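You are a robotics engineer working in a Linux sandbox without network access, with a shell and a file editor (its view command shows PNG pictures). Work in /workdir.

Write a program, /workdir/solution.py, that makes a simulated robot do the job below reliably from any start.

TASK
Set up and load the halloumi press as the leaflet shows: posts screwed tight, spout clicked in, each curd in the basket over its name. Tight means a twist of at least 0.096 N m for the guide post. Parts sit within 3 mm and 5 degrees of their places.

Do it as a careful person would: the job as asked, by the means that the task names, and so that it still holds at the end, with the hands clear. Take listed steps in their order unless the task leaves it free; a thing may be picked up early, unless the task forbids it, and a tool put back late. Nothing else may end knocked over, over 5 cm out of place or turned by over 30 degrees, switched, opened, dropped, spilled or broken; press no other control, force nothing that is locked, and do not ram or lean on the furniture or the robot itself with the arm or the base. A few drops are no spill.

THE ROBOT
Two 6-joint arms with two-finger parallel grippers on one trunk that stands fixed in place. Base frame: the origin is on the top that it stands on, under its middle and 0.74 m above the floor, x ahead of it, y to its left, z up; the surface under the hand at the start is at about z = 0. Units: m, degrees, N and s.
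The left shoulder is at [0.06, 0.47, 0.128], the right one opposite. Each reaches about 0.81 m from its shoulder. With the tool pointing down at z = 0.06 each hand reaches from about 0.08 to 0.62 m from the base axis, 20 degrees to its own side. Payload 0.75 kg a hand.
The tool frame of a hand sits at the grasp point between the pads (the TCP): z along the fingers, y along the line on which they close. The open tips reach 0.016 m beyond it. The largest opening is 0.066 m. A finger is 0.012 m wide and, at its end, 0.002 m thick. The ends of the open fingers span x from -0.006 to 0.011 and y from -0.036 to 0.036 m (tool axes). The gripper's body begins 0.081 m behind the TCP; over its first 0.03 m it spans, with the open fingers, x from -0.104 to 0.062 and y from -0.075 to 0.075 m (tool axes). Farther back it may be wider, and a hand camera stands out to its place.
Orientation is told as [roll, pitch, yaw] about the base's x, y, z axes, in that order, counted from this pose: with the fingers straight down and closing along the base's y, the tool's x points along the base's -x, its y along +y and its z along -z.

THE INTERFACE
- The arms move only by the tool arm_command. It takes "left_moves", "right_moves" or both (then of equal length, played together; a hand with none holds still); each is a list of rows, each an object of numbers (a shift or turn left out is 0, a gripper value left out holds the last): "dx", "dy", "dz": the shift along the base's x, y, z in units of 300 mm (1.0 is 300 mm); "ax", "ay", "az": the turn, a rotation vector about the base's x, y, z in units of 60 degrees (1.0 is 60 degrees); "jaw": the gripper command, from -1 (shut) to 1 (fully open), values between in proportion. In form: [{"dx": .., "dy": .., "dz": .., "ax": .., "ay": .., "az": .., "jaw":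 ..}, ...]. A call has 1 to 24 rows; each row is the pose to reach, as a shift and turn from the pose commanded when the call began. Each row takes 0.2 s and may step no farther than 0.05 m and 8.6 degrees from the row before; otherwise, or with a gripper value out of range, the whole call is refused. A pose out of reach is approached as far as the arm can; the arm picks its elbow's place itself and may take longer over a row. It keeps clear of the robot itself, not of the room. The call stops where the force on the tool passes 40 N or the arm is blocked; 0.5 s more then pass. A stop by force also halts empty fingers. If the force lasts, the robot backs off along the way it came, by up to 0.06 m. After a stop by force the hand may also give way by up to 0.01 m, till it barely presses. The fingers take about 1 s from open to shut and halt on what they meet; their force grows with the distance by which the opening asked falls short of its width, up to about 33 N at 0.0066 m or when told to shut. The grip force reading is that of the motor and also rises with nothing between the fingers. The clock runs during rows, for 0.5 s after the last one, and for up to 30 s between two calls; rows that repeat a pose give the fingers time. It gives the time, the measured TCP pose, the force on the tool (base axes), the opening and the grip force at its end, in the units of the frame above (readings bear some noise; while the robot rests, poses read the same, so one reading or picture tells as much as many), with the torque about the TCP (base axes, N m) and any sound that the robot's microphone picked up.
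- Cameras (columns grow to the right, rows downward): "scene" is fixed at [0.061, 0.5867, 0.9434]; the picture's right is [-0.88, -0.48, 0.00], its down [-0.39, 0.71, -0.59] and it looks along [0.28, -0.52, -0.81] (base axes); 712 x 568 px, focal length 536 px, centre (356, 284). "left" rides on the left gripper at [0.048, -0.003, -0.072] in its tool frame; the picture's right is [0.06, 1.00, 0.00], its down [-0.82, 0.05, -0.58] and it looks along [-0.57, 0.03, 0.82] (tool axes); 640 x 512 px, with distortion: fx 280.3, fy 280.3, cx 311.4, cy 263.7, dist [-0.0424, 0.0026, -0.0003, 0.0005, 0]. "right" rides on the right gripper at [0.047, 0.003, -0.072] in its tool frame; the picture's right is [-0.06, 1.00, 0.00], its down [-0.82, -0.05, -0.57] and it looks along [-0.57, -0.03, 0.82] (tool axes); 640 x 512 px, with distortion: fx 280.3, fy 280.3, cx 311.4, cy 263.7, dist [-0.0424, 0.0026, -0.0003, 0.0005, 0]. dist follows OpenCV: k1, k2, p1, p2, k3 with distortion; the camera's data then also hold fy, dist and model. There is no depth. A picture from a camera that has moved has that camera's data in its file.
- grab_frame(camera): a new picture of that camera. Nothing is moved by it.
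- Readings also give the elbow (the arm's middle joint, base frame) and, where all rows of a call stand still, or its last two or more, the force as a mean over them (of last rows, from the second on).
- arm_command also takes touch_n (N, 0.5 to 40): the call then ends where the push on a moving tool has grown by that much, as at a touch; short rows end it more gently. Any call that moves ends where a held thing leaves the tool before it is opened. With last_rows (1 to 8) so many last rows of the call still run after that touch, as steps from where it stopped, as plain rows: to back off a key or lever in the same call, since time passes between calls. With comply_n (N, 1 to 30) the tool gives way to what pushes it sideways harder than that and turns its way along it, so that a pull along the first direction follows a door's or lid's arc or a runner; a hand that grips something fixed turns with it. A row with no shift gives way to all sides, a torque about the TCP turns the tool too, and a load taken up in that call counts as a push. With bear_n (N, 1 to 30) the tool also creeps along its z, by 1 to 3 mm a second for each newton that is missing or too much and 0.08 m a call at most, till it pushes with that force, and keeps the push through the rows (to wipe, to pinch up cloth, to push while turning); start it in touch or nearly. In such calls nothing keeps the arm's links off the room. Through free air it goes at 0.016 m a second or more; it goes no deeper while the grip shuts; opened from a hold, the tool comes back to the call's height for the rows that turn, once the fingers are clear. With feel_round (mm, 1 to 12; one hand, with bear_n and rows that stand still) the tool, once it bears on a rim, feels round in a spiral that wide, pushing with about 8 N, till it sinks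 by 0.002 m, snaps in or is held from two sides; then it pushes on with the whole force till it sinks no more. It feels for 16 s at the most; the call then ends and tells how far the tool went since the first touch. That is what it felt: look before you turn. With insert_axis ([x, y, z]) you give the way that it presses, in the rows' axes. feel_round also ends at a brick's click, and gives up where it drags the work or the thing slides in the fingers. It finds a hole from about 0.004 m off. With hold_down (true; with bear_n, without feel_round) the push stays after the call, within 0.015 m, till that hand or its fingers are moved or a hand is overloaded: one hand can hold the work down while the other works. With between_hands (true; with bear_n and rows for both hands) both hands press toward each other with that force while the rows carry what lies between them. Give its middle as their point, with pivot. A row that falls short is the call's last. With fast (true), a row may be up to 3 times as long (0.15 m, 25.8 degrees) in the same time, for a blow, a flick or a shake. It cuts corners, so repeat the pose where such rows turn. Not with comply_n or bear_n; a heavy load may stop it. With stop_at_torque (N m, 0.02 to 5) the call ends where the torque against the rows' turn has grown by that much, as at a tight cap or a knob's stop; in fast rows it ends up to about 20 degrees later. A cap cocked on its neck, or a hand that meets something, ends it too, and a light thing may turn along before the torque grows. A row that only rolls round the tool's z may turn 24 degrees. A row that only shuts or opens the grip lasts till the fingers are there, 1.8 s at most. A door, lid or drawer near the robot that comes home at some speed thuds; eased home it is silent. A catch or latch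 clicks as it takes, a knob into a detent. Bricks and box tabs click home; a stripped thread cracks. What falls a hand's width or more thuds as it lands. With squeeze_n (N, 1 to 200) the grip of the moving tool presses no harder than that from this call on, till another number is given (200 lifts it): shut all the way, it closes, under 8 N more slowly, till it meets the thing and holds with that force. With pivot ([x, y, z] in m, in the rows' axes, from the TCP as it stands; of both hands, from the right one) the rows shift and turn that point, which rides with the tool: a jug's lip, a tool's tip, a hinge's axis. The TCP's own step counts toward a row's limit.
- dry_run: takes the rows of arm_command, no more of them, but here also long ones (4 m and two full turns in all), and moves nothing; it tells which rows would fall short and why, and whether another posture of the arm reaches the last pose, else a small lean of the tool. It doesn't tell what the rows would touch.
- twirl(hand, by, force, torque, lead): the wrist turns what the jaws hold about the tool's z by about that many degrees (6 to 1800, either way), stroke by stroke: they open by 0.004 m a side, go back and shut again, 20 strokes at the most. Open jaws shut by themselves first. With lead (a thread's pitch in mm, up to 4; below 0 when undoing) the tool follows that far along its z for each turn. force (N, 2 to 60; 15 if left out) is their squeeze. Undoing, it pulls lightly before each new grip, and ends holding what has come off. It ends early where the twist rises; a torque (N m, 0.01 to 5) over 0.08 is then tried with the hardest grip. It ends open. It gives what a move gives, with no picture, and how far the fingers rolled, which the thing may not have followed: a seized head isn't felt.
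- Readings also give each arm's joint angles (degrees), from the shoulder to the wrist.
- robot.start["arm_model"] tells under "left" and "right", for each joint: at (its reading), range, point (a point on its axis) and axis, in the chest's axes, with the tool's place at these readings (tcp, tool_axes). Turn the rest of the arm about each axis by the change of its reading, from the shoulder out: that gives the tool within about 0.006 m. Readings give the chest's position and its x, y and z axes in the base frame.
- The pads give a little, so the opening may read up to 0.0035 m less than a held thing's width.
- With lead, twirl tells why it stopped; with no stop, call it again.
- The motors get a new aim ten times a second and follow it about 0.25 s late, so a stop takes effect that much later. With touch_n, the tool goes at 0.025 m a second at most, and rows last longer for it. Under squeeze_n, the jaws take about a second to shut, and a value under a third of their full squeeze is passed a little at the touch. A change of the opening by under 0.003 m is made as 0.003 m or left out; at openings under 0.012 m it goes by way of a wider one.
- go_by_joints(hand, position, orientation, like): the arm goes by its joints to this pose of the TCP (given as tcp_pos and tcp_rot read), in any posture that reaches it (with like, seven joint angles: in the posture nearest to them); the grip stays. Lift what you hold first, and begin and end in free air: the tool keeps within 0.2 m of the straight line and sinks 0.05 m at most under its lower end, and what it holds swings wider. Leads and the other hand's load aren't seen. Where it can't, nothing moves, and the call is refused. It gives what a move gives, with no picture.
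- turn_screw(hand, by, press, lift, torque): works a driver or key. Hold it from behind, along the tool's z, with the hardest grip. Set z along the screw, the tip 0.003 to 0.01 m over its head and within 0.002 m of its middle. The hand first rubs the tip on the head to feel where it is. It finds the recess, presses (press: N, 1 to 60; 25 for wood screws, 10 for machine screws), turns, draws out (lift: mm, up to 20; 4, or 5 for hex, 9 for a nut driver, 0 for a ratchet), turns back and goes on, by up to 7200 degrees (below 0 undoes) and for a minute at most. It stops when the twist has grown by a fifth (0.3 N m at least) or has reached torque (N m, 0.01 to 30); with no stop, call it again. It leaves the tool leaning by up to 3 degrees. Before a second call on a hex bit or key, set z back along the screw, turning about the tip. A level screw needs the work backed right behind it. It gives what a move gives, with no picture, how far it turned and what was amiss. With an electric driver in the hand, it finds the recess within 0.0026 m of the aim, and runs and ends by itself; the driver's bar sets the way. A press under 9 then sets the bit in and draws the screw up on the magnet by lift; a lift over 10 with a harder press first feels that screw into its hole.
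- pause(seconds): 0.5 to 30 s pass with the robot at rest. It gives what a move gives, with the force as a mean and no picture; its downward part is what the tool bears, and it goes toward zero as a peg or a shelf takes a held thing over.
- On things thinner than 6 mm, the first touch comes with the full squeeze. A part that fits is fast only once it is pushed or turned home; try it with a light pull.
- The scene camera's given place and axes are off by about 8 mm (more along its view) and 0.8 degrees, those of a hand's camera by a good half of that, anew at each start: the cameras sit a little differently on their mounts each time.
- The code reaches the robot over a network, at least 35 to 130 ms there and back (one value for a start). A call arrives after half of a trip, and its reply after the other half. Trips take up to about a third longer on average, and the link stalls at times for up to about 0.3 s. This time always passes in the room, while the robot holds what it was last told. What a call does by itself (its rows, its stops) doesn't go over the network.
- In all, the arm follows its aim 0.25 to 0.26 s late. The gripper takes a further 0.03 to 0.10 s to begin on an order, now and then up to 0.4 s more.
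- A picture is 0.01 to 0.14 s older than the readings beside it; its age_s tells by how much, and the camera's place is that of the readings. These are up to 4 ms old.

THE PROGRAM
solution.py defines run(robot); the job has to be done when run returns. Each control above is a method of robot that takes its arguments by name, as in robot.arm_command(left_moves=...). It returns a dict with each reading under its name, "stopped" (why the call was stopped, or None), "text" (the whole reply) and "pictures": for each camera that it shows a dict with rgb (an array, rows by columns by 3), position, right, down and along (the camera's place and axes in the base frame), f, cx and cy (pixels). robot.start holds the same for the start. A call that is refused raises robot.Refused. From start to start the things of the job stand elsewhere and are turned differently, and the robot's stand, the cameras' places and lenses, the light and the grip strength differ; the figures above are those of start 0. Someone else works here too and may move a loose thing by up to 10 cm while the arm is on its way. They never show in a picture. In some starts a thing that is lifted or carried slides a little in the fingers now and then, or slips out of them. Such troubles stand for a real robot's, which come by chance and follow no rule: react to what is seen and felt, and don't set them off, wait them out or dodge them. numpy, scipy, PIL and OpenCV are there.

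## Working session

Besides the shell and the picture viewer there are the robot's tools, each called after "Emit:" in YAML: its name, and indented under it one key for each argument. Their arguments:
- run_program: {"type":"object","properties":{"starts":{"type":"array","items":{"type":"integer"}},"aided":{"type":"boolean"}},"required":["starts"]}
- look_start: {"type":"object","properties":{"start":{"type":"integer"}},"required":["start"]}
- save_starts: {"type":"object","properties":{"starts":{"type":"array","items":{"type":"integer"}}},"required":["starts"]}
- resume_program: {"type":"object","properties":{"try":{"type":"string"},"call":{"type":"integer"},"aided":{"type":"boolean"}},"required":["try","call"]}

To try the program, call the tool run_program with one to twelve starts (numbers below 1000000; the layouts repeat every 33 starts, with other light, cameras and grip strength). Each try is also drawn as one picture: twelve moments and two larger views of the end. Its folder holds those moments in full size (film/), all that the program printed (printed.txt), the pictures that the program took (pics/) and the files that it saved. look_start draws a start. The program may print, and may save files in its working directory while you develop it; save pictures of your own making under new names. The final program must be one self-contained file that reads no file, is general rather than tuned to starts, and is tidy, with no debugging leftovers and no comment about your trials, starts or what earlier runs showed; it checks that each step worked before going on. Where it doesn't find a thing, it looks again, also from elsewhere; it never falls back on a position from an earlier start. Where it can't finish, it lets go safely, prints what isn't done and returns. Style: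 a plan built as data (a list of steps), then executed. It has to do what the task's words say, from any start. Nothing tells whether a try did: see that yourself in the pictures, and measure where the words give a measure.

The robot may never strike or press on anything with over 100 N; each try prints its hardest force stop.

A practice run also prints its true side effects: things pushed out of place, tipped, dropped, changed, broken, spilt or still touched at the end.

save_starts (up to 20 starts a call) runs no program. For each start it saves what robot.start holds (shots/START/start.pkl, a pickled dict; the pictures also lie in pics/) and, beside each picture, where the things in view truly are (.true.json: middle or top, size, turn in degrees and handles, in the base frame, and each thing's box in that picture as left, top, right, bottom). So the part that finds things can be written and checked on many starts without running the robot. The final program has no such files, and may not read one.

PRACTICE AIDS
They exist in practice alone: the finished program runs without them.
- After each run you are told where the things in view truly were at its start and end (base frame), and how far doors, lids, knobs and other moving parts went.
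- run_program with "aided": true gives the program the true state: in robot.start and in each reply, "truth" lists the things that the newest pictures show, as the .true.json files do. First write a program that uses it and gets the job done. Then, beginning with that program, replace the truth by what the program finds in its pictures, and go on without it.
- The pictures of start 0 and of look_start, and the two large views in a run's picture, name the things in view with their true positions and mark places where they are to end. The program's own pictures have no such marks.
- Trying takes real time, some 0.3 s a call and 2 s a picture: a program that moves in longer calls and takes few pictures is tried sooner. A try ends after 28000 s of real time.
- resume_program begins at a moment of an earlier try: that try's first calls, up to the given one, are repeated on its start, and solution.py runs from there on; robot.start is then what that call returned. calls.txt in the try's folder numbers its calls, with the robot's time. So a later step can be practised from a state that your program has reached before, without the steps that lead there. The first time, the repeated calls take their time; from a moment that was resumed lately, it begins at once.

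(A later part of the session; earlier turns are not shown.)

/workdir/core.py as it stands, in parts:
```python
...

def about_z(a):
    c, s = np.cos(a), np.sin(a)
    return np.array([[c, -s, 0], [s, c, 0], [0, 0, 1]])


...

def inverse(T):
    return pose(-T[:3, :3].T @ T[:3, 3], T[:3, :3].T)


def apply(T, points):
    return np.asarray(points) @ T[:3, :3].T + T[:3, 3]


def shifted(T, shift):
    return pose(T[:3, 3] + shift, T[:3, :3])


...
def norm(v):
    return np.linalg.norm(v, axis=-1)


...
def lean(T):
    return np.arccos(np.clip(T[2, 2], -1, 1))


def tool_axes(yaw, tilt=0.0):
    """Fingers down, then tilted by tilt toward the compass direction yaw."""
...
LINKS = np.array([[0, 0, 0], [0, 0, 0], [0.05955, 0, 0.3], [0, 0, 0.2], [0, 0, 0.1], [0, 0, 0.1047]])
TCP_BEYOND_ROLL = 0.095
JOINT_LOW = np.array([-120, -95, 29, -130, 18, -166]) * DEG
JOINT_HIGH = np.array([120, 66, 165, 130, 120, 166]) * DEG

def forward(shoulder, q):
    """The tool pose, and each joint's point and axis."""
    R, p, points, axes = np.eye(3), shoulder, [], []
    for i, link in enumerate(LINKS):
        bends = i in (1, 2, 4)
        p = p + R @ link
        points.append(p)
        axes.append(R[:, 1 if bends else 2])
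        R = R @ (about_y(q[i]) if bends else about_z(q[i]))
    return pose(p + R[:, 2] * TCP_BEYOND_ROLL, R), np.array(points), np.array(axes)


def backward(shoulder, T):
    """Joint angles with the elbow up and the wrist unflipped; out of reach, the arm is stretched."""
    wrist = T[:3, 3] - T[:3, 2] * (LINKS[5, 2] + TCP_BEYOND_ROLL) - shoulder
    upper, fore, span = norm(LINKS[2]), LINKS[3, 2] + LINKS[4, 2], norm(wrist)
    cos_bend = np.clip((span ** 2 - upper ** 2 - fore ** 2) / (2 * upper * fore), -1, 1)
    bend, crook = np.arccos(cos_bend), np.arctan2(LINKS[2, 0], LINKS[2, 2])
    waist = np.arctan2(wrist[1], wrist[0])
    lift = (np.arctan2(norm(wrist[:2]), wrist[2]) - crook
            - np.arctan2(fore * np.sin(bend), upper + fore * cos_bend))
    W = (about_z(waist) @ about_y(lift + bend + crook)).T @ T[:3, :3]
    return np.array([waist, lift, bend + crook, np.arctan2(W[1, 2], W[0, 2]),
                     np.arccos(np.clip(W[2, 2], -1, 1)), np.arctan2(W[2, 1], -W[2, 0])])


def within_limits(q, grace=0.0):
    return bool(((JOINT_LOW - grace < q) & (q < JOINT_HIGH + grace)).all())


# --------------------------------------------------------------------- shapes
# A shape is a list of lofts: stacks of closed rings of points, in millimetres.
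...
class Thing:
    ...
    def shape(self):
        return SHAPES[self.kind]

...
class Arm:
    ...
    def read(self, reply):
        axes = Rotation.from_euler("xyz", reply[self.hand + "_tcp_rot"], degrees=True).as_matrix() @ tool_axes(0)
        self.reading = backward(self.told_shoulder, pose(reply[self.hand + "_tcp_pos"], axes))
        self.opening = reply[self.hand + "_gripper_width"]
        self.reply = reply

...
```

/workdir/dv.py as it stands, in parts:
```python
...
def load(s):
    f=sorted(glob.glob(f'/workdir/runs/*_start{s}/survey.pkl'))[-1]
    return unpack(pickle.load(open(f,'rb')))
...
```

```bash
cd /workdir && cat src/e_calibration.py src/f_finding.py
```

```text
# ---------------------------------------------------------------- calibration
# Joint offsets and camera mounts, by bundle adjustment of features that several pictures share.

ARM_DOUBT = np.r_[[2 * DEG] * 6, [8 * MM] * 3, [0.5 * DEG] * 3]
PICTURE_DOUBT = np.repeat([0.2 * MM, 0.03 * DEG], 3)
TABLE_DOUBT = 3 * MM


def features_of(view):
    sift = cv2.SIFT_create(1500, contrastThreshold=0.015, enable_precise_upscale=True)
    marks, looks = sift.detectAndCompute(cv2.cvtColor(view.rgb, cv2.COLOR_RGB2GRAY), view.clear_mask())
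    if len(marks) < 2:
        return np.zeros((2, 2)), np.zeros((2, 128), np.float32)
    return view.undistort([mark.pt for mark in marks]), np.sqrt(looks / looks.sum(1, keepdims=True))


def matches_between(first, second):
    distance = np.sqrt(2 - 2 * (first[1] @ second[1].T).clip(0, 1))
    nearest, ranked = distance.argmin(1), np.partition(distance, 1, axis=1)
    mutual = distance.argmin(0)[nearest] == np.arange(len(nearest))
    kept = np.flatnonzero(mutual & (ranked[:, 0] < 0.8 * ranked[:, 1]))
    if len(kept) >= 15:
        agree = cv2.findEssentialMat(first[0][kept], second[0][nearest[kept]], np.eye(3), cv2.USAC_MAGSAC, 0.999, 0.003)[1]
        if agree is not None and agree.sum() >= 15:
            return np.c_[kept, nearest[kept]][agree[:, 0] > 0]
    return np.zeros((0, 2), int)


def feature_tracks(views):
    """For each sighting of a shared feature: the picture, the feature, and its ray in the camera's axes."""
    features = [features_of(view) for view in views]
    first = np.cumsum([0] + [len(rays) for rays, _ in features])
    stances = np.array([np.r_[view.eye + 0.2 * view.pose[:3, 2], 0.1 * view.pose[:3, 2]] for view in views])
    pairs = {tuple(sorted((i, j))) for i, stance in enumerate(stances) for j in norm(stances - stance).argsort()[1:15]}
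    links = np.vstack([matches_between(features[i], features[j]) + first[[i, j]] for i, j in sorted(pairs)])
    graph = sparse.coo_matrix((np.ones(len(links)), links.T), shape=(first[-1],) * 2)
    track = sparse.csgraph.connected_components(graph, directed=False)[1]
    picture = np.repeat(np.arange(len(views)), np.diff(first))
    sightings = np.bincount(track)
    pictures = np.bincount(np.unique(np.c_[track, picture], axis=0)[:, 0])
    kept = ((sightings >= 2) & (sightings == pictures))[track]
    rays = np.vstack([rays for rays, _ in features])
    return picture[kept], np.unique(track[kept], return_inverse=True)[1], rays[kept]


def sums_by(index, values):
    sums = np.zeros((index.max() + 1, *values.shape[1:]))
    np.add.at(sums, index, values)
    return sums


def triangulate(cameras, track, rays):
    ways = unit(np.einsum("nij,nj->ni", cameras[:, :3, :3], np.c_[rays, np.ones(len(rays))]))
    across = np.eye(3) - ways[:, :, None] * ways[:, None]
    return np.linalg.solve(sums_by(track, across) + 1e-9 * np.eye(3), sums_by(track, across @ cameras[:, :3, 3:]))[..., 0]


def calibrate(arms, views):
    """Sets each arm's offsets and mount, with the table at z = 0. Gives the median error in pixels."""
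    for arm in arms:
        seen = [twist_between(arm.told_mount, mount) for mount in arm.mounts_seen]
        arm.told_mount = nudged(arm.told_mount, np.median(seen, 0))
    for view in views:
        view.locate()
    picture, track, rays = feature_tracks(views)
    doubt = np.r_[np.tile(ARM_DOUBT, len(arms)), np.tile(PICTURE_DOUBT, len(views)), TABLE_DOUBT]
    errors, size = np.zeros(len(doubt)), 6 * len(views)
    for k, arm in enumerate(arms):
        errors[12 * k:12 * k + 12] = np.r_[arm.offsets, twist_between(arm.told_mount, arm.mount)]
    for round_, scale in enumerate([30, 20, 10, 10, 5, 5, 3, 2, 1, 1, 0.6, 0.5, 0.5, 0.5, 0.5, 0.5]):
        cameras, chain = [], np.c_[np.zeros((size, 12 * len(arms))), np.eye(size), np.arange(size) % 6 == 2]
        for i, view in enumerate(views):
            at = 12 * arms.index(view.arm)
            tool, points, axes = forward(view.arm.told_shoulder + errors[-1] * UP, view.reading + errors[at:at + 6])
            camera = tool @ nudged(view.arm.told_mount, errors[at + 6:at + 12])
            cameras.append(nudged(camera, errors[12 * len(arms) + 6 * i:][:6]))
            chain[6 * i:6 * i + 6, at:at + 12] = np.c_[np.c_[np.cross(axes, camera[:3, 3] - points), axes].T,
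                                                       np.kron(np.eye(2), tool[:3, :3])]
        cameras = np.array(cameras)[picture]
        if round_ in (0, 2, 4, 6):
            marks = triangulate(cameras, track, rays)
        reach = marks[track] - cameras[:, :3, 3]
        local = np.einsum("nji,nj->ni", cameras[:, :3, :3], reach)
        depth = local[:, 2:].clip(0.02)
        miss = (local[:, :2] / depth - rays) * views[0].focal
        weight = ((0.04 < depth) & (depth < 1.5)) / np.hypot(1, norm(miss)[:, None] / scale) / max(0.6 * scale, 0.3)
        by_mark = np.concatenate([np.broadcast_to(np.eye(2), (len(rays), 2, 2)), -(local[:, :2] / depth)[..., None]], 2)
        by_mark = by_mark @ cameras[:, :3, :3].transpose(0, 2, 1) * (weight * views[0].focal / depth)[..., None]
        slopes = np.concatenate([-by_mark, np.cross(by_mark, reach[:, None]), by_mark], 2)
        columns = np.c_[6 * picture[:, None] + np.arange(6), size + 3 * track[:, None] + np.arange(3)]
        jacobian = sparse.csr_matrix((slopes.ravel(), np.repeat(columns, 2, 0).ravel(), np.arange(2 * len(rays) + 1) * 9))
        hessian, gradient = (jacobian.T @ jacobian).tocsr(), jacobian.T @ (miss * weight).ravel()
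        blocks = sums_by(track, by_mark.transpose(0, 2, 1) @ by_mark) + 100 * np.eye(3)
        if round_ >= 10:
            height = marks[:, 2]
            sure = (np.linalg.inv(blocks)[:, 2, 2] < (2 * MM) ** 2) & (np.abs(height) < (8 if round_ < 13 else 3) * MM)
            pull = sure / (MM ** 2 + height ** 2)
            blocks[:, 2, 2] += pull
            gradient[size + 2::3] += pull * height
        loose = sparse.bsr_matrix((np.linalg.inv(blocks), np.arange(len(marks)), np.arange(len(marks) + 1))).tocsr()
        coupling = hessian[:size, size:]
        reduced = (hessian[:size, :size] - coupling @ loose @ coupling.T).toarray()
        step = -np.linalg.solve(chain.T @ reduced @ chain + np.diag(doubt ** -2),
                                chain.T @ (gradient[:size] - coupling @ (loose @ gradient[size:])) + errors / doubt ** 2)
        errors += step
        marks -= (loose @ (gradient[size:] + coupling.T @ (chain @ step))).reshape(-1, 3)
    for k, arm in enumerate(arms):
        arm.offsets, arm.mount = errors[12 * k:12 * k + 6], nudged(arm.told_mount, errors[12 * k + 6:12 * k + 12])
        arm.shoulder = arm.told_shoulder + errors[-1] * UP
    for view in views:
        view.locate()
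    return float(np.median(norm(miss)))




# -------------------------------------------------------------------- finding

@dataclass
class Looks:
    """How a kind of thing rests on the table and shows from above."""
    count: int
    rest: np.ndarray
    levels: tuple
    yaws: np.ndarray
    play: dict
    tints: list
    least: float = 0.3


def yaws_of(step, span=360):
    return np.arange(0, span, step) * DEG


LYING_POST = pose((0, 0, 16.4 * MM), about_y(93.9 * DEG))
CURD_TINTS = {"plain": (0.5, -0.23, -0.31), "mint": (0.45, -0.29, -0.08), "chilli": (0.35, 0.03, -0.02)}
LOOKS = {
    "board": Looks(1, pose(), (88, 10), yaws_of(3), dict(x=8, y=8, yaw=3), [(0.17, 0, 0.08)]),
    "leaflet": Looks(1, pose(), (4,), np.arange(-30, 31, 3) * DEG, dict(x=8, y=30, yaw=3), [(0.5, -0.23, -0.31)]),
    "slate": Looks(1, pose(), (4,), yaws_of(3, 180), dict(x=8, y=6, yaw=3), [(-0.25, -0.25, -0.38)]),
    "beam": Looks(1, pose(), (15,), yaws_of(3, 180), dict(x=5, y=8, yaw=2), [(-0.2, 0.04, -0.14)]),
    "curd": Looks(4, pose(), (45,), yaws_of(360), dict(x=5, y=5, z=5, roll=14, pitch=14), list(CURD_TINTS.values())),
    "cup": Looks(1, pose(), (45,), yaws_of(360), dict(x=5, y=5), [(-0.1, -0.2, -0.3)]),
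    "weight": Looks(2, pose(), (32,), yaws_of(360), dict(x=5, y=5), [(-0.55, -0.18, -0.29)]),
    "basket": Looks(4, pose(), (32,), yaws_of(360), dict(x=5, y=5), [(-0.3, -0.09, 0.1)]),
    "follower": Looks(4, pose(), (10, 32), yaws_of(360), dict(x=5, y=5), [(0.22, -0.05, 0.05)]),
    "post": Looks(2, LYING_POST, (15,), yaws_of(6), dict(x=8, y=5, z=1, pitch=1, yaw=5), [(0.0, 0.02, 0.18)]),
    "spout": Looks(1, pose(), (10,), yaws_of(10), dict(x=5, y=5, yaw=8), 
                   [(-0.5, 0.36, 0.2), (-0.2, 0.25, 0.1), (0.3, 0.15, 0.0), (0.45, -0.15, -0.2)]),
}
TINT_SPREAD = np.array([0.3, 0.08, 0.1], np.float32)
CELL = 2.5 * MM
TABLE_TOP = np.array([[-0.05, -0.72], [0.84, 0.72]])


def likeness(tint, kinds):
    """From 0 to 1: how like one of these tints, and how unlike the table's, each tint is."""
    own, table = [np.min([(((tint - np.float32(kind)) / TINT_SPREAD) ** 2).sum(-1) for kind in group], 0)
                  for group in (kinds, [(-0.15, 0, 0), (0.1, 0, 0)])]
    return (table + 0.2) / (table + 0.6) / (1 + own / 4) ** 2


def learn_table_tint(arm, views):
    grid = np.stack(np.meshgrid(np.arange(0.1, 0.7, 0.02), np.arange(-0.6, 0.6, 0.02), [0.0]), -1)[:, :, 0]
    tints = []
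    for view in views:
        pixels, shown = view.shows(grid)
        tints.append(view.tint(pixels)[shown & (norm(grid - view.eye) < 0.5)])
    arm.table_tint = arm.table_tint + np.median(np.vstack(tints), 0)


class TopView:
    """The pictures laid over each other on level planes, in which only edges at that height coincide."""

    def __init__(self, views, area, screens=()):
        self.views, self.corner, self.screens, self.levels = views, area[0], screens, {}
        self.grid = np.stack(np.meshgrid(*[np.arange(*ends, CELL) for ends in area.T]), -1)

    def shadow(self, view, height):
        """Where the screens hide the plane at this height."""
        mask = np.zeros(self.grid.shape[:2], np.uint8)
        for screen in self.screens:
            for loft in screen.shape.lofts:
                corners = apply(screen.pose, loft) - view.eye
                depth = view.eye[2] - height
                if corners[:, 2].max() > -depth:
                    cast = view.eye[:2] + corners[:, :2] * depth / (-corners[:, 2:]).clip(0.02, depth)
                    cv2.fillConvexPoly(mask, cv2.convexHull(((cast - self.corner) / CELL).astype(np.int32)), 1)
        return mask > 0

    def level(self, millimetres):
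        """The mean tint, and the mean edge strength as a vector of twice the edge's angle."""
        if millimetres not in self.levels:
            points = np.dstack([self.grid, np.full(self.grid.shape[:2], millimetres * MM)]).astype(np.float32)
            sums = np.zeros((*points.shape[:2], 6), np.float32)
            for view in self.views:
                pixels, shown = view.shows(points)
                rays = (view.eye - points).astype(np.float32)
                weight = (shown & ~self.shadow(view, millimetres * MM)) * (rays[..., 2] / (rays ** 2).sum(2) ** 1.5) ** 2
                colour = view.sample(pixels)
                dx, dy = [cv2.Sobel(colour, -1, *axis, scale=0.125) / (colour[..., :1] + 30) for axis in ((1, 0), (0, 1))]
                edge = np.dstack([(dx * dx - dy * dy).sum(2), 2 * (dx * dy).sum(2)])
                edge /= norm(edge)[..., None] + 0.03 ** 2
                sums += np.dstack([view.tint(pixels), edge, np.ones_like(weight)]) * weight[..., None]
            means = sums[..., :5] / (sums[..., 5:] + 1)
            self.levels[millimetres] = means[..., :3], cv2.GaussianBlur(means[..., 3:], (0, 0), 0.8)
        return self.levels[millimetres]

    def candidates(self, kind, count, rest=None):
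        """The poses at which the kind's outline and tint match best."""
        shape, looks = SHAPES[kind], LOOKS[kind]
        rest = looks.rest if rest is None else rest
        facing = shape.normals @ rest[2, :3] > 0.05
        shown = (facing[:, 0] != facing[:, 1]) | (shape.crease & facing.any(1))
        points, tangents = apply(rest, shape.points[shown]), shape.tangents[shown] @ rest[:3, :3].T
        gaps = np.abs(points[:, 2:] - np.array(looks.levels) * MM)
        shown = (gaps.min(1) < 9 * MM) & (np.abs(tangents[:, 2]) < 0.7)
        points, tangents, level = points[shown], tangents[shown], gaps.argmin(1)[shown]
        skin = apply(rest, shape.skin)
        skin = skin[np.abs(skin[:, 2] - looks.levels[0] * MM) < 25 * MM]
        middle = skin.mean(0) * [1, 1, 0]
        half = int(norm((np.vstack([points, skin]) - middle)[:, :2]).max() / CELL) + 2

        def correlate(image, places, weights, yaw):
            kernel = np.zeros((2 * half + 1, 2 * half + 1), np.float32)
            cells = np.rint((places - middle) @ about_z(yaw).T / CELL).astype(int) + half
            np.add.at(kernel, (cells[:, 1], cells[:, 0]), weights)
            return cv2.filter2D(image, -1, kernel, borderType=cv2.BORDER_CONSTANT)

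        tint = likeness(self.level(looks.levels[0])[0], looks.tints)
        best, best_yaw = np.zeros((2, *tint.shape))
        for yaw in looks.yaws:
            angles = 2 * (np.arctan2(tangents[:, 1], tangents[:, 0]) + yaw) + np.pi
            edges = sum(correlate(self.level(height)[1][..., i], points[level == k], wave(angles[level == k]), yaw)
                        for k, height in enumerate(looks.levels) for i, wave in enumerate((np.cos, np.sin)))
            score = edges / len(points) * (0.2 + correlate(tint, skin, 1 / len(skin), yaw))
            best, best_yaw = np.maximum(best, score), np.where(score > best, yaw, best_yaw)
        poses = []
        for _ in range(count):
            cell = np.unravel_index(best.argmax(), best.shape)
            for flip in (0, np.pi)[:1 + (looks.yaws[-1] > np.pi)]:
                poses.append(pose((*self.grid[cell], 0), about_z(best_yaw[cell] + flip)) @ shifted(rest, -middle))
            best[norm(self.grid - self.grid[cell]) < 0.02] = 0
        return poses


def nearest_views(views, point, count):
    shown = [view for view in views if view.shows(point[None, None])[1].all()]
    return sorted(shown, key=lambda view: norm(view.eye - point))[:count]


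def tints_of(thing, views, others=()):
    """Tints of the thing's skin where the pictures show it, and whether each is washed out."""
    skin = apply(thing.pose, thing.shape.skin[::1 + len(thing.shape.skin) // 400])
    tints, washed_out = [np.zeros((0, 3))], [np.zeros(0, bool)]
    for view in views:
        pixels, shown = view.shows(skin[None])
        shown &= ~view.hidden(skin, [(body.shape, body.pose) for body in (thing, *others)])
        tints.append(view.tint(pixels)[shown])
        washed_out.append(view.sample(pixels, view.rgb)[shown].max(1) > 250)
    return np.vstack(tints), np.concatenate(washed_out)


def fit_on_table(kind, T, views, others=()):
    """The thing fitted to the pictures near this pose, and how well it matches them."""
    shape, looks = SHAPES[kind], LOOKS[kind]
    views = nearest_views(views, apply(T, shape.centre), 8 if shape.radius > 0.1 else 4)
    spread = spread_of(**looks.play, axes=about_z(heading(T @ inverse(looks.rest))), pivot=T[:3, :3] @ shape.centre)
    steps = [(5 if len(looks.play) > 3 else 9) * (size > 0) for size in norm(spread.T)]
    T = search(shape, T, views, lattice(spread, steps), others)
    T, found = refine(shape, T, views, spread / 2, others)
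    thing = Thing(kind, T)
    tints = tints_of(thing, views, others)[0]
    return thing, found * (0.7 + likeness(tints, looks.tints).mean()) if len(tints) else 0.0


def overlaps(thing, other):
    """Whether the two would take up much the same place on the table."""
    if "slate" in (thing.kind, other.kind) or norm(thing.centre - other.centre) > thing.shape.radius + other.shape.radius:
        return False
    small, large = sorted((thing, other), key=lambda body: body.shape.radius)
    gaps = cKDTree(apply(large.pose, large.shape.skin)[:, :2]).query(apply(small.pose, small.shape.skin)[:, :2])[0]
    return np.mean(gaps < 3 * MM) > 0.4


def find_things(views, wanted, known, area=TABLE_TOP):
    """Looks for the wanted numbers of each kind among the known things. Gives those that it is sure of."""
    screens = [thing for thing in known if thing.kind in ("board", "leaflet")]
    top, fits, found = TopView(views, area, screens), [], []
    for kind, count in wanted.items():
        for T in top.candidates(kind, count + 4):
            on_slate = any(slate.kind == "slate" and (np.abs(apply(inverse(slate.pose), T[:3, 3])) < slate.shape.skin.max(0) + [0, 0, 1]).all()
                           for slate in known)
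            fits.append(fit_on_table(kind, shifted(T, on_slate * SLATE_TOP * MM * UP), views, screens))
    for thing, merit in sorted(fits, key=lambda fit: -fit[1]):
        taken = sum(other.kind == thing.kind for other in found) == wanted[thing.kind]
        if merit > LOOKS[thing.kind].least and not taken and not any(overlaps(thing, other) for other in (*known, *found)):
            found.append(thing)
            thing.merit = merit
        elif not any(overlaps(thing, other) for other in (*known, *found)):
            REJECTED.append((thing.kind, merit))
    return found
REJECTED = []
```

```bash
cd /workdir && cat x_survey.py dv.py t_det.py build.py mont.py; ls v | head -50
```

```text
import pickle
LOG=[]
_send=Arm.send
def send(self,commands,**o):
    b=self.reading.copy(); c0=self.command.copy()
    _send(self,commands,**o)
    LOG.append(dict(h=self.hand,c0=c0,cmds=np.array(commands),before=b,after=self.reading.copy(),load=self.load,t=self.reply['time'],F=self.reply[self.hand+'_wrist_force'],stop=self.reply['stopped']))
Arm.send=send
SURVEY = [(-15, 0.26, 0.28, -8, 0, 25), (-15, 0.40, 0.26, 8, -20, -20), (0, 0.47, 0.24, 10, 0, 0),
          (20, 0.46, 0.25, 8, 18, 25), (17, 0.37, 0.27, 0, 0, -60), (17, 0.24, 0.32, 0, 22, 0),
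          (45, 0.25, 0.28, -12, 0, -25), (49, 0.38, 0.29, 12, -22, 15), (45, 0.52, 0.28, 24, 0, -15),
          (70, 0.47, 0.26, 10, 15, 0), (75, 0.38, 0.25, -5, 0, 60), (85, 0.27, 0.29, -5, -18, 0)]
def stance(arm, inward, radius, height, tilt, sway, roll):
    side=SIDE[arm.hand]; a=-side*inward*DEG
    return backward(arm.shoulder, pose(arm.shoulder*[1,1,0]+[radius*np.cos(a),radius*np.sin(a),height], about_z(a)@turn([side*sway*DEG,0,0])@tool_axes(0,tilt*DEG)@about_z(side*roll*DEG)))
def dump(arms,views,name):
    import copy
    A={h:copy.copy(a) for h,a in arms.items()}
    for a in A.values(): a.robot=None; a.reply=None
    V=[]
    for v in views:
        w=copy.copy(v); w.arm=A[v.arm.hand]; w.colour=None; w.rgb=cv2.imencode('.png',v.rgb)[1]; V.append({**w.__dict__,'arm':v.arm.hand})
    pickle.dump(dict(arms={h:a.__dict__ for h,a in A.items()},views=V),open(name,'wb'))
def run(robot):
    np.set_printoptions(precision=2,suppress=True,linewidth=170)
    arms={h:Arm(robot,h) for h in HANDS}; views=[]
    def go(a,q): a.follow(np.linspace(a.q,q,20))
    for a in arms.values(): go(a,stance(a,-15,.25,.3,0,0,0))
    for a in arms.values():
        for s in SURVEY:
            q=stance(a,*s); assert within_limits(q),(s,np.degrees(q))
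            go(a,q); views.append(a.look())
        go(a,stance(a,-15,.25,.3,0,0,0))
    print('cal',calibrate(list(arms.values()),views))
    dump(arms,views,'survey.pkl')
    for a in arms.values():
        for s in [(45,.45,.2,10,0,0),(50,.62,.2,35,0,0),(30,.3,.15,0,0,0),(0,.66,.15,40,0,0)][:TESTS]:
            q=stance(a,*s); T=a.tool_at(q); go(a,stance(a,s[0],min(s[1],.55),.28,*s[3:])); go(a,q)
            e=lambda T: (twist_between(T,a.tool)*np.repeat([1e3,1/DEG],3))
            print(s,np.degrees(q),'\n  arr',e(T))
            for k in range(4): a.inch(T); print('  fix',e(T))
            for dz in (3,6,9):
                U=shifted(T,-UP*dz*MM); a.inch(U); print('  inch',dz,e(U))
            U=shifted(T,-UP*30*MM); a.glide(U,0.15); print('  glide',e(U))
            go(a,stance(a,s[0],min(s[1],.55),.28,*s[3:]))
        go(a,stance(a,-15,.25,.3,0,0,0))
    pickle.dump(dict(log=LOG),open('log.pkl','wb'))
TESTS=0
import pickle, types, json, glob, time
from core import *
import core
np.set_printoptions(precision=2,suppress=True,linewidth=170)
def unpack(D):
    arms={}
    for h,d in D['arms'].items():
        a=Arm.__new__(Arm); a.__dict__.update(d); arms[h]=a
    views=[]
    for d in D['views']:
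        v=View.__new__(View); v.__dict__.update(d); v.arm=arms[d['arm']]; v.rgb=cv2.imdecode(d['rgb'],1)
        v.colour=cv2.GaussianBlur(v.rgb.astype(np.float32),(0,0),0.6)@OPPONENT.T; v.locate(); views.append(v)
    return arms,views
def load(s):
    f=sorted(glob.glob(f'/workdir/runs/*_start{s}/survey.pkl'))[-1]
    return unpack(pickle.load(open(f,'rb')))
def truth(s):
    out={}
    for f in glob.glob(f'/workdir/shots/{s%33}/pics/*.true.json'):
        d=json.load(open(f))
        for t in (d if isinstance(d,list) else d.get('things',d)):
            p=t['centre']; out[(t['name'],tuple(np.round(p,2)))]=t
    return list(out.values())
def overlay(v,items,scale=3,half=None,others=(),flip=True,centre=None):
    P=[v.project(apply(T,s.points[v.outline(s,T,others)])) for s,T in items]
    A=np.vstack(P) if sum(map(len,P)) else np.array([[320,256.]])
    if half is None: x0,y0,w,h=0,0,640,512
    else:
        c=(A.min(0)+A.max(0))/2 if centre is None else centre; x0=int(np.clip(c[0]-half,0,640-2*half)); y0=int(np.clip(c[1]-half,0,512-2*half)); w=h=2*half
    im=cv2.resize(v.rgb[y0:y0+h,x0:x0+w,::-1],None,fx=scale,fy=scale,interpolation=cv2.INTER_CUBIC)
    for p in P:
        for u in (p-[x0,y0]+.5)*scale-.5: cv2.circle(im,(int(round(u[0]*8)),int(round(u[1]*8))),7 if scale>1.4 else 3,(255,255,0),-1,cv2.LINE_AA,3)
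    return cv2.rotate(im,cv2.ROTATE_180) if flip else im
from mont import mont
from dv import *
import sys
K={'draining board':'board','whey cup':'cup','rush basket':'basket','plain curd':'curd','mint curd':'curd','chilli curd':'curd','curd follower':'follower','press beam':'beam','press weight':'weight','whey spout':'spout','guide post':'post'}
for st in map(int,sys.argv[1:]):
    A,V=load(st); TR=truth(st); t0=time.time(); REJECTED.clear()
    for a in A.values(): a.table_tint=np.zeros(3,np.float32); learn_table_tint(a,[v for v in V if v.arm is a])
    known=find_things(V,dict(board=1,leaflet=1,slate=1),[])
    known+=find_things(V,{k:L.count for k,L in LOOKS.items() if k not in('board','leaflet','slate')},known)
    miss=[x['name'] for x in TR if min([norm(np.array(x['centre'])[:2]-t.centre[:2]) for t in known if t.kind==K[x['name']]]+[1])>.016]
    print(st,'%.0fs'%(time.time()-t0),'MISS' if miss else '',*miss,' '.join('%s %d %.2f/%.2f'%(k[:4],sum(t.kind==k for t in known),min([t.merit for t in known if t.kind==k]+[9]),max([m for kk,m in REJECTED if kk==k]+[0])) for k in LOOKS),flush=True)
    pickle.dump([(t.kind,t.pose) for t in known],open(f'v/things{st}.pkl','wb'))
import glob,sys
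src=''.join(open(f).read() for f in sorted(glob.glob('/workdir/src/*.py'))).rstrip()+'\n'
open('/workdir/core.py','w').write(src)
if len(sys.argv)>1:
    extra=''.join('\n\n'+open(f).read() for f in sys.argv[1:] if f!='final')
    open('/workdir/solution.py','w').write(src+extra)
import sys, cv2, numpy as np
def mont(files,out,cols=3,scale=1.0,rot=False,label=True):
    ims=[]
    for f in files:
        im=cv2.imread(f) if isinstance(f,str) else f
        if rot: im=cv2.rotate(im,cv2.ROTATE_180)
        if scale!=1: im=cv2.resize(im,None,fx=scale,fy=scale,interpolation=cv2.INTER_CUBIC if scale>1 else cv2.INTER_AREA)
        if label and isinstance(f,str):
            cv2.putText(im,f.split('/')[-1][:-4],(4,16),0,0.55,(0,0,0),3); cv2.putText(im,f.split('/')[-1][:-4],(4,16),0,0.55,(255,255,0),1)
        ims.append(im)
    H=max(i.shape[0] for i in ims); W=max(i.shape[1] for i in ims)
    rows=(len(ims)+cols-1)//cols
    m=np.zeros((rows*H,min(cols,len(ims))*W,3),np.uint8)
    for k,i in enumerate(ims): m[k//cols*H:k//cols*H+i.shape[0],k%cols*W:k%cols*W+i.shape[1]]=i
    cv2.imwrite(out,m)
if __name__=='__main__':
    a=sys.argv
    mont(a[5:],a[1],int(a[2]),float(a[3]),a[4]=='1')
a.png
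b.png
col.pkl
leaf.png
m.png
o1.txt
o2.txt
scenes0.png
scenes1.png
scenes2.png
things0.pkl
things1.pkl
things11.pkl
things14.pkl
things17.pkl
things2.pkl
things20.pkl
things24.pkl
things28.pkl
things3.pkl
things32.pkl
things5.pkl
things7.pkl
things9.pkl
```

View /workdir/start0/pics/000_scene.png

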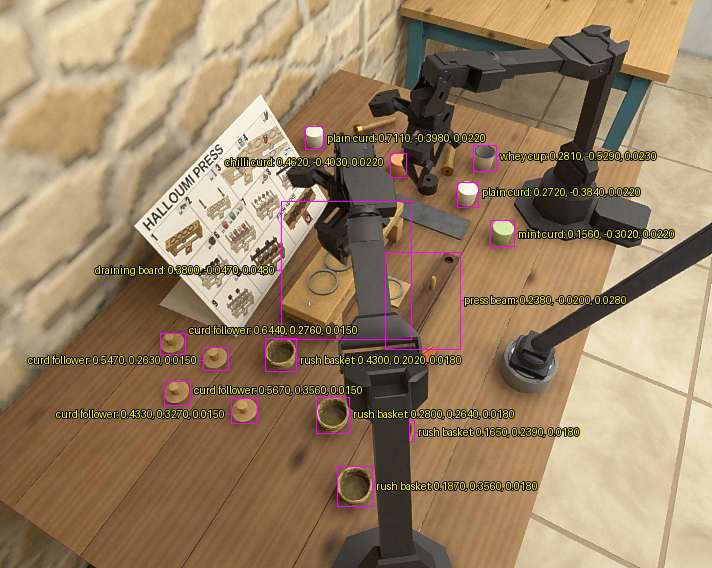

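```bash
cd /workdir && ls runs | tr '\n' ' '; ls runs/006_start0 runs/006_start0/pics | head -80 | tr '\n' ' '; python3 -c "
import json;d=json.load(open('shots/0/pics/000_scene.true.json'));print(json.dumps(d)[:1500])"
```

```text
002_start1 004_start0 005_start0 005_start1 005_start2 006_start0 007_start0 007_start32 008_start0 009_start0 010_start1 011_start1 012_start1 013_start1 013_start2 014_start0 014_start11 014_start14 014_start17 014_start20 014_start24 014_start28 014_start3 014_start32 014_start5 014_start7 014_start9 runs/006_start0: calls.txt film film.png log.pkl pics printed.txt solution.py  runs/006_start0/pics: 000_left.json 000_left.png 000_right.json 000_right.png 000_scene.json 000_scene.png 003_left.json 003_left.png 006_right.json 006_right.png 008_left.json 008_left.png 010_right.json 010_right.png 013_left.json 013_left.png 015_right.json 015_right.png 017_left.json 017_left.png 020_right.json 020_right.png 022_left.json 022_left.png 024_right.json 024_right.png 027_left.json 027_left.png 029_right.json 029_right.png 034_left.json 034_left.png 037_left.json 037_left.png 041_left.json 041_left.png 044_left.json 044_left.png 047_left.json 047_left.png 051_left.json 051_left.png 055_left.json 055_left.png 059_left.json 059_left.png 063_left.json 063_left.png 066_left.json 066_left.png 070_left.json 070_left.png 073_left.json 073_left.png 077_left.json 077_left.png 081_left.json 081_left.png 085_left.json 085_left.png 088_left.json 088_left.png 093_left.json 093_left.png 096_left.json 096_left.png 100_left.json 100_left.png 104_right.json 104_right.png {"time_s": 0.0, "things": [{"name": "draining board", "centre": [0.38, -0.047, 0.048], "size": [0.36, 0.199, 0.096], "yaw": -90.0, "tilt": 0, "foot_top_z": [0.0, 0.096], "box": [281, 201, 411, 339]},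 {"name": "whey cup", "centre": [0.281, -0.529, 0.023], "size": [0.052, 0.052, 0.046], "yaw": 87.0, "tilt": 0, "foot_top_z": [0.0, 0.046], "box": [473, 145, 496, 171]}, {"name": "rush basket", "centre": [0.28, 0.264, 0.018], "size": [0.058, 0.057, 0.036], "yaw": 64.0, "tilt": 0, "foot_top_z": [0.0, 0.036], "box": [316, 397, 349, 433]}, {"name": "plain curd", "centre": [0.272, -0.384, 0.022], "size": [0.048, 0.048, 0.044], "yaw": 71.0, "tilt": 0, "foot_top_z": [0.0, 0.044], "box": [457, 182, 478, 207]}, {"name": "curd follower", "centre": [0.547, 0.263, 0.015], "size": [0.047, 0.047, 0.03], "yaw": 32.0, "tilt": 0, "foot_top_z": [0.0, 0.03], "box": [203, 347, 228, 370]}, {"name": "rush basket", "centre": [0.165, 0.239, 0.018], "size": [0.058, 0.057, 0.036], "yaw": 116.0, "tilt": 0, "foot_top_z": [0.0, 0.036], "box": [409, 420, 414, 441]}, {"name": "mint curd", "centre": [0.156, -0.302, 0.022], "size": [0.048, 0.048, 0.044], "yaw": -140.0, "tilt": 0, "foot_top_z": [0.0, 0.044], "box": [490, 220, 514, 246]}, {"name": "curd follower", "centre": [0.433, 0.327, 0.015], "size": [0.047, 0.047, 0.03], "yaw": -145.0, "tilt": 0, "foot_top_z": [0.0, 0.03], "box": [231, 398, 257, 423]}, {"name": "rush basket", "centre": [0.187, 0.356, 0.018], "size": [0.058, 0.057, 0.036], "yaw": -160.0, "tilt"
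```

```bash
cd /workdir && python3 - <<'E'
import re
s=open('src/a_base.py').read()
old=s[s.index("def about_z(a):"):s.index("def inverse(T):")]
new='''def spinner(axis):
    """A function that gives the rotations about this axis by an angle or an array of them."""
    cross = np.cross(np.eye(3), axis)
    return lambda a: np.eye(3) + np.multiply.outer(np.sin(a), cross) + np.multiply.outer(1 - np.cos(a), cross @ cross)


about_x, about_y, about_z = map(spinner, np.eye(3))


def pose(position=(0, 0, 0), rotation=np.eye(3)):
    T = np.zeros((*np.broadcast_shapes(np.shape(position)[:-1], rotation.shape[:-2]), 4, 4))
    T[..., :3, :3], T[..., :3, 3], T[..., 3, 3] = rotation, position, 1
    return T


'''
s=s.replace(old,new)
s=s.replace('''    return np.asarray(points) @ T[:3, :3].T + T[:3, 3]
''','''    """The points as the pose, or each of several poses, puts them."""
    return np.asarray(points) @ T[..., :3, :3].swapaxes(-1, -2) + (T[:3, 3] if T.ndim == 2 else T[..., None, :3, 3])
''')
s=s.replace("return pose(T[:3, 3] + shift, T[:3, :3])","return pose(T[..., :3, 3] + shift, T[..., :3, :3])")
s=s.replace("np.arccos(np.clip(T[2, 2], -1, 1))\n\n\ndef tool","np.arccos(np.clip(T[..., 2, 2], -1, 1))\n\n\ndef tool")
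old=s[s.index("def forward(shoulder, q):"):]
new='''def forward(shoulder, q):
    """The tool pose, and each joint's point and axis, for one set of angles or many."""
    R, p, points, axes = about_z(0 * q[..., 0]), shoulder, [], []
    for i, link in enumerate(LINKS):
        bends = i in (1, 2, 4)
        p = p + R @ link
        points.append(p)
        axes.append(R[..., 1 if bends else 2])
        R = R @ (about_y if bends else about_z)(q[..., i])
    return pose(p + R[..., 2] * TCP_BEYOND_ROLL, R), np.stack(points, -2), np.stack(axes, -2)


def backward(shoulder, T, least_elbow=0.0):
    """Joint angles with the elbow up and the wrist unflipped. Out of reach, the hand falls short."""
    wrist = T[..., :3, 3] - T[..., :3, 2] * (LINKS[5, 2] + TCP_BEYOND_ROLL) - shoulder
    upper, fore, crook = norm(LINKS[2]), LINKS[3, 2] + LINKS[4, 2], np.arctan2(LINKS[2, 0], LINKS[2, 2])
    bend = np.arccos(np.clip((norm(wrist) ** 2 - upper ** 2 - fore ** 2) / (2 * upper * fore), -1, 1))
    bend = np.maximum(bend, least_elbow - crook)
    waist = np.arctan2(wrist[..., 1], wrist[..., 0])
    lift = (np.arctan2(norm(wrist[..., :2]), wrist[..., 2]) - crook
            - np.arctan2(fore * np.sin(bend), upper + fore * np.cos(bend)))
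    W = (about_z(waist) @ about_y(lift + bend + crook)).swapaxes(-1, -2) @ T[..., :3, :3]
    return np.stack([waist, lift, bend + crook, np.arctan2(W[..., 1, 2], W[..., 0, 2]),
                     lean(W), np.arctan2(W[..., 2, 1], -W[..., 2, 0])], -1)


def within_limits(q, grace=0.0):
    return bool(((JOINT_LOW - grace < q) & (q < JOINT_HIGH + grace)).all())


'''
s=s.replace(old,new)
open('src/a_base.py','w').write(s)
E
cp core.py /tmp/core_old.py; python3 build.py; python3 - <<'E'
import sys; sys.path.insert(0,'/tmp'); sys.path.insert(0,'/workdir')
import core, core_old, numpy as np, time
q=np.random.default_rng(0).uniform(core.JOINT_LOW,core.JOINT_HIGH,(50,6)); sh=np.array([.06,.47,.128])
T,p,a=core.forward(sh,q)
print(max(np.abs(core_old.forward(sh,x)[0]-t).max() for x,t in zip(q,T)), max(np.abs(core_old.forward(sh,x)[2]-t).max() for x,t in zip(q,a)))
b=core.backward(sh,T); print(max(np.abs(core_old.backward(sh,t)-x).max() for x,t in zip(b,T)))
t=time.time()
for i in range(1000): core.forward(sh,q[0])
print(time.time()-t)
E
python3 - <<'E'
import pickle
d=pickle.load(open('/workdir/shots/0/start.pkl','rb'))
for j in zip(*[d['arm_model']['left'][k] for k in ('at','range')]): print(j)
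E
```

```text
3.3306690738754696e-16 2.220446049250313e-16
8.881784197001252e-16
0.07491159439086914
(54.3, [-175.0, 175.0])
(33.26, [-104.0, 70.0])
(0.0, [0.0, 0.0])
(35.36, [2.0, 178.0])
(0.04, [-175.0, 175.0])
(112.72, [-105.0, 126.0])
(53.93, [-175.0, 175.0])
```

```bash
cd /workdir && python3 build.py x_survey.py && echo ok
```

```text
ok
```

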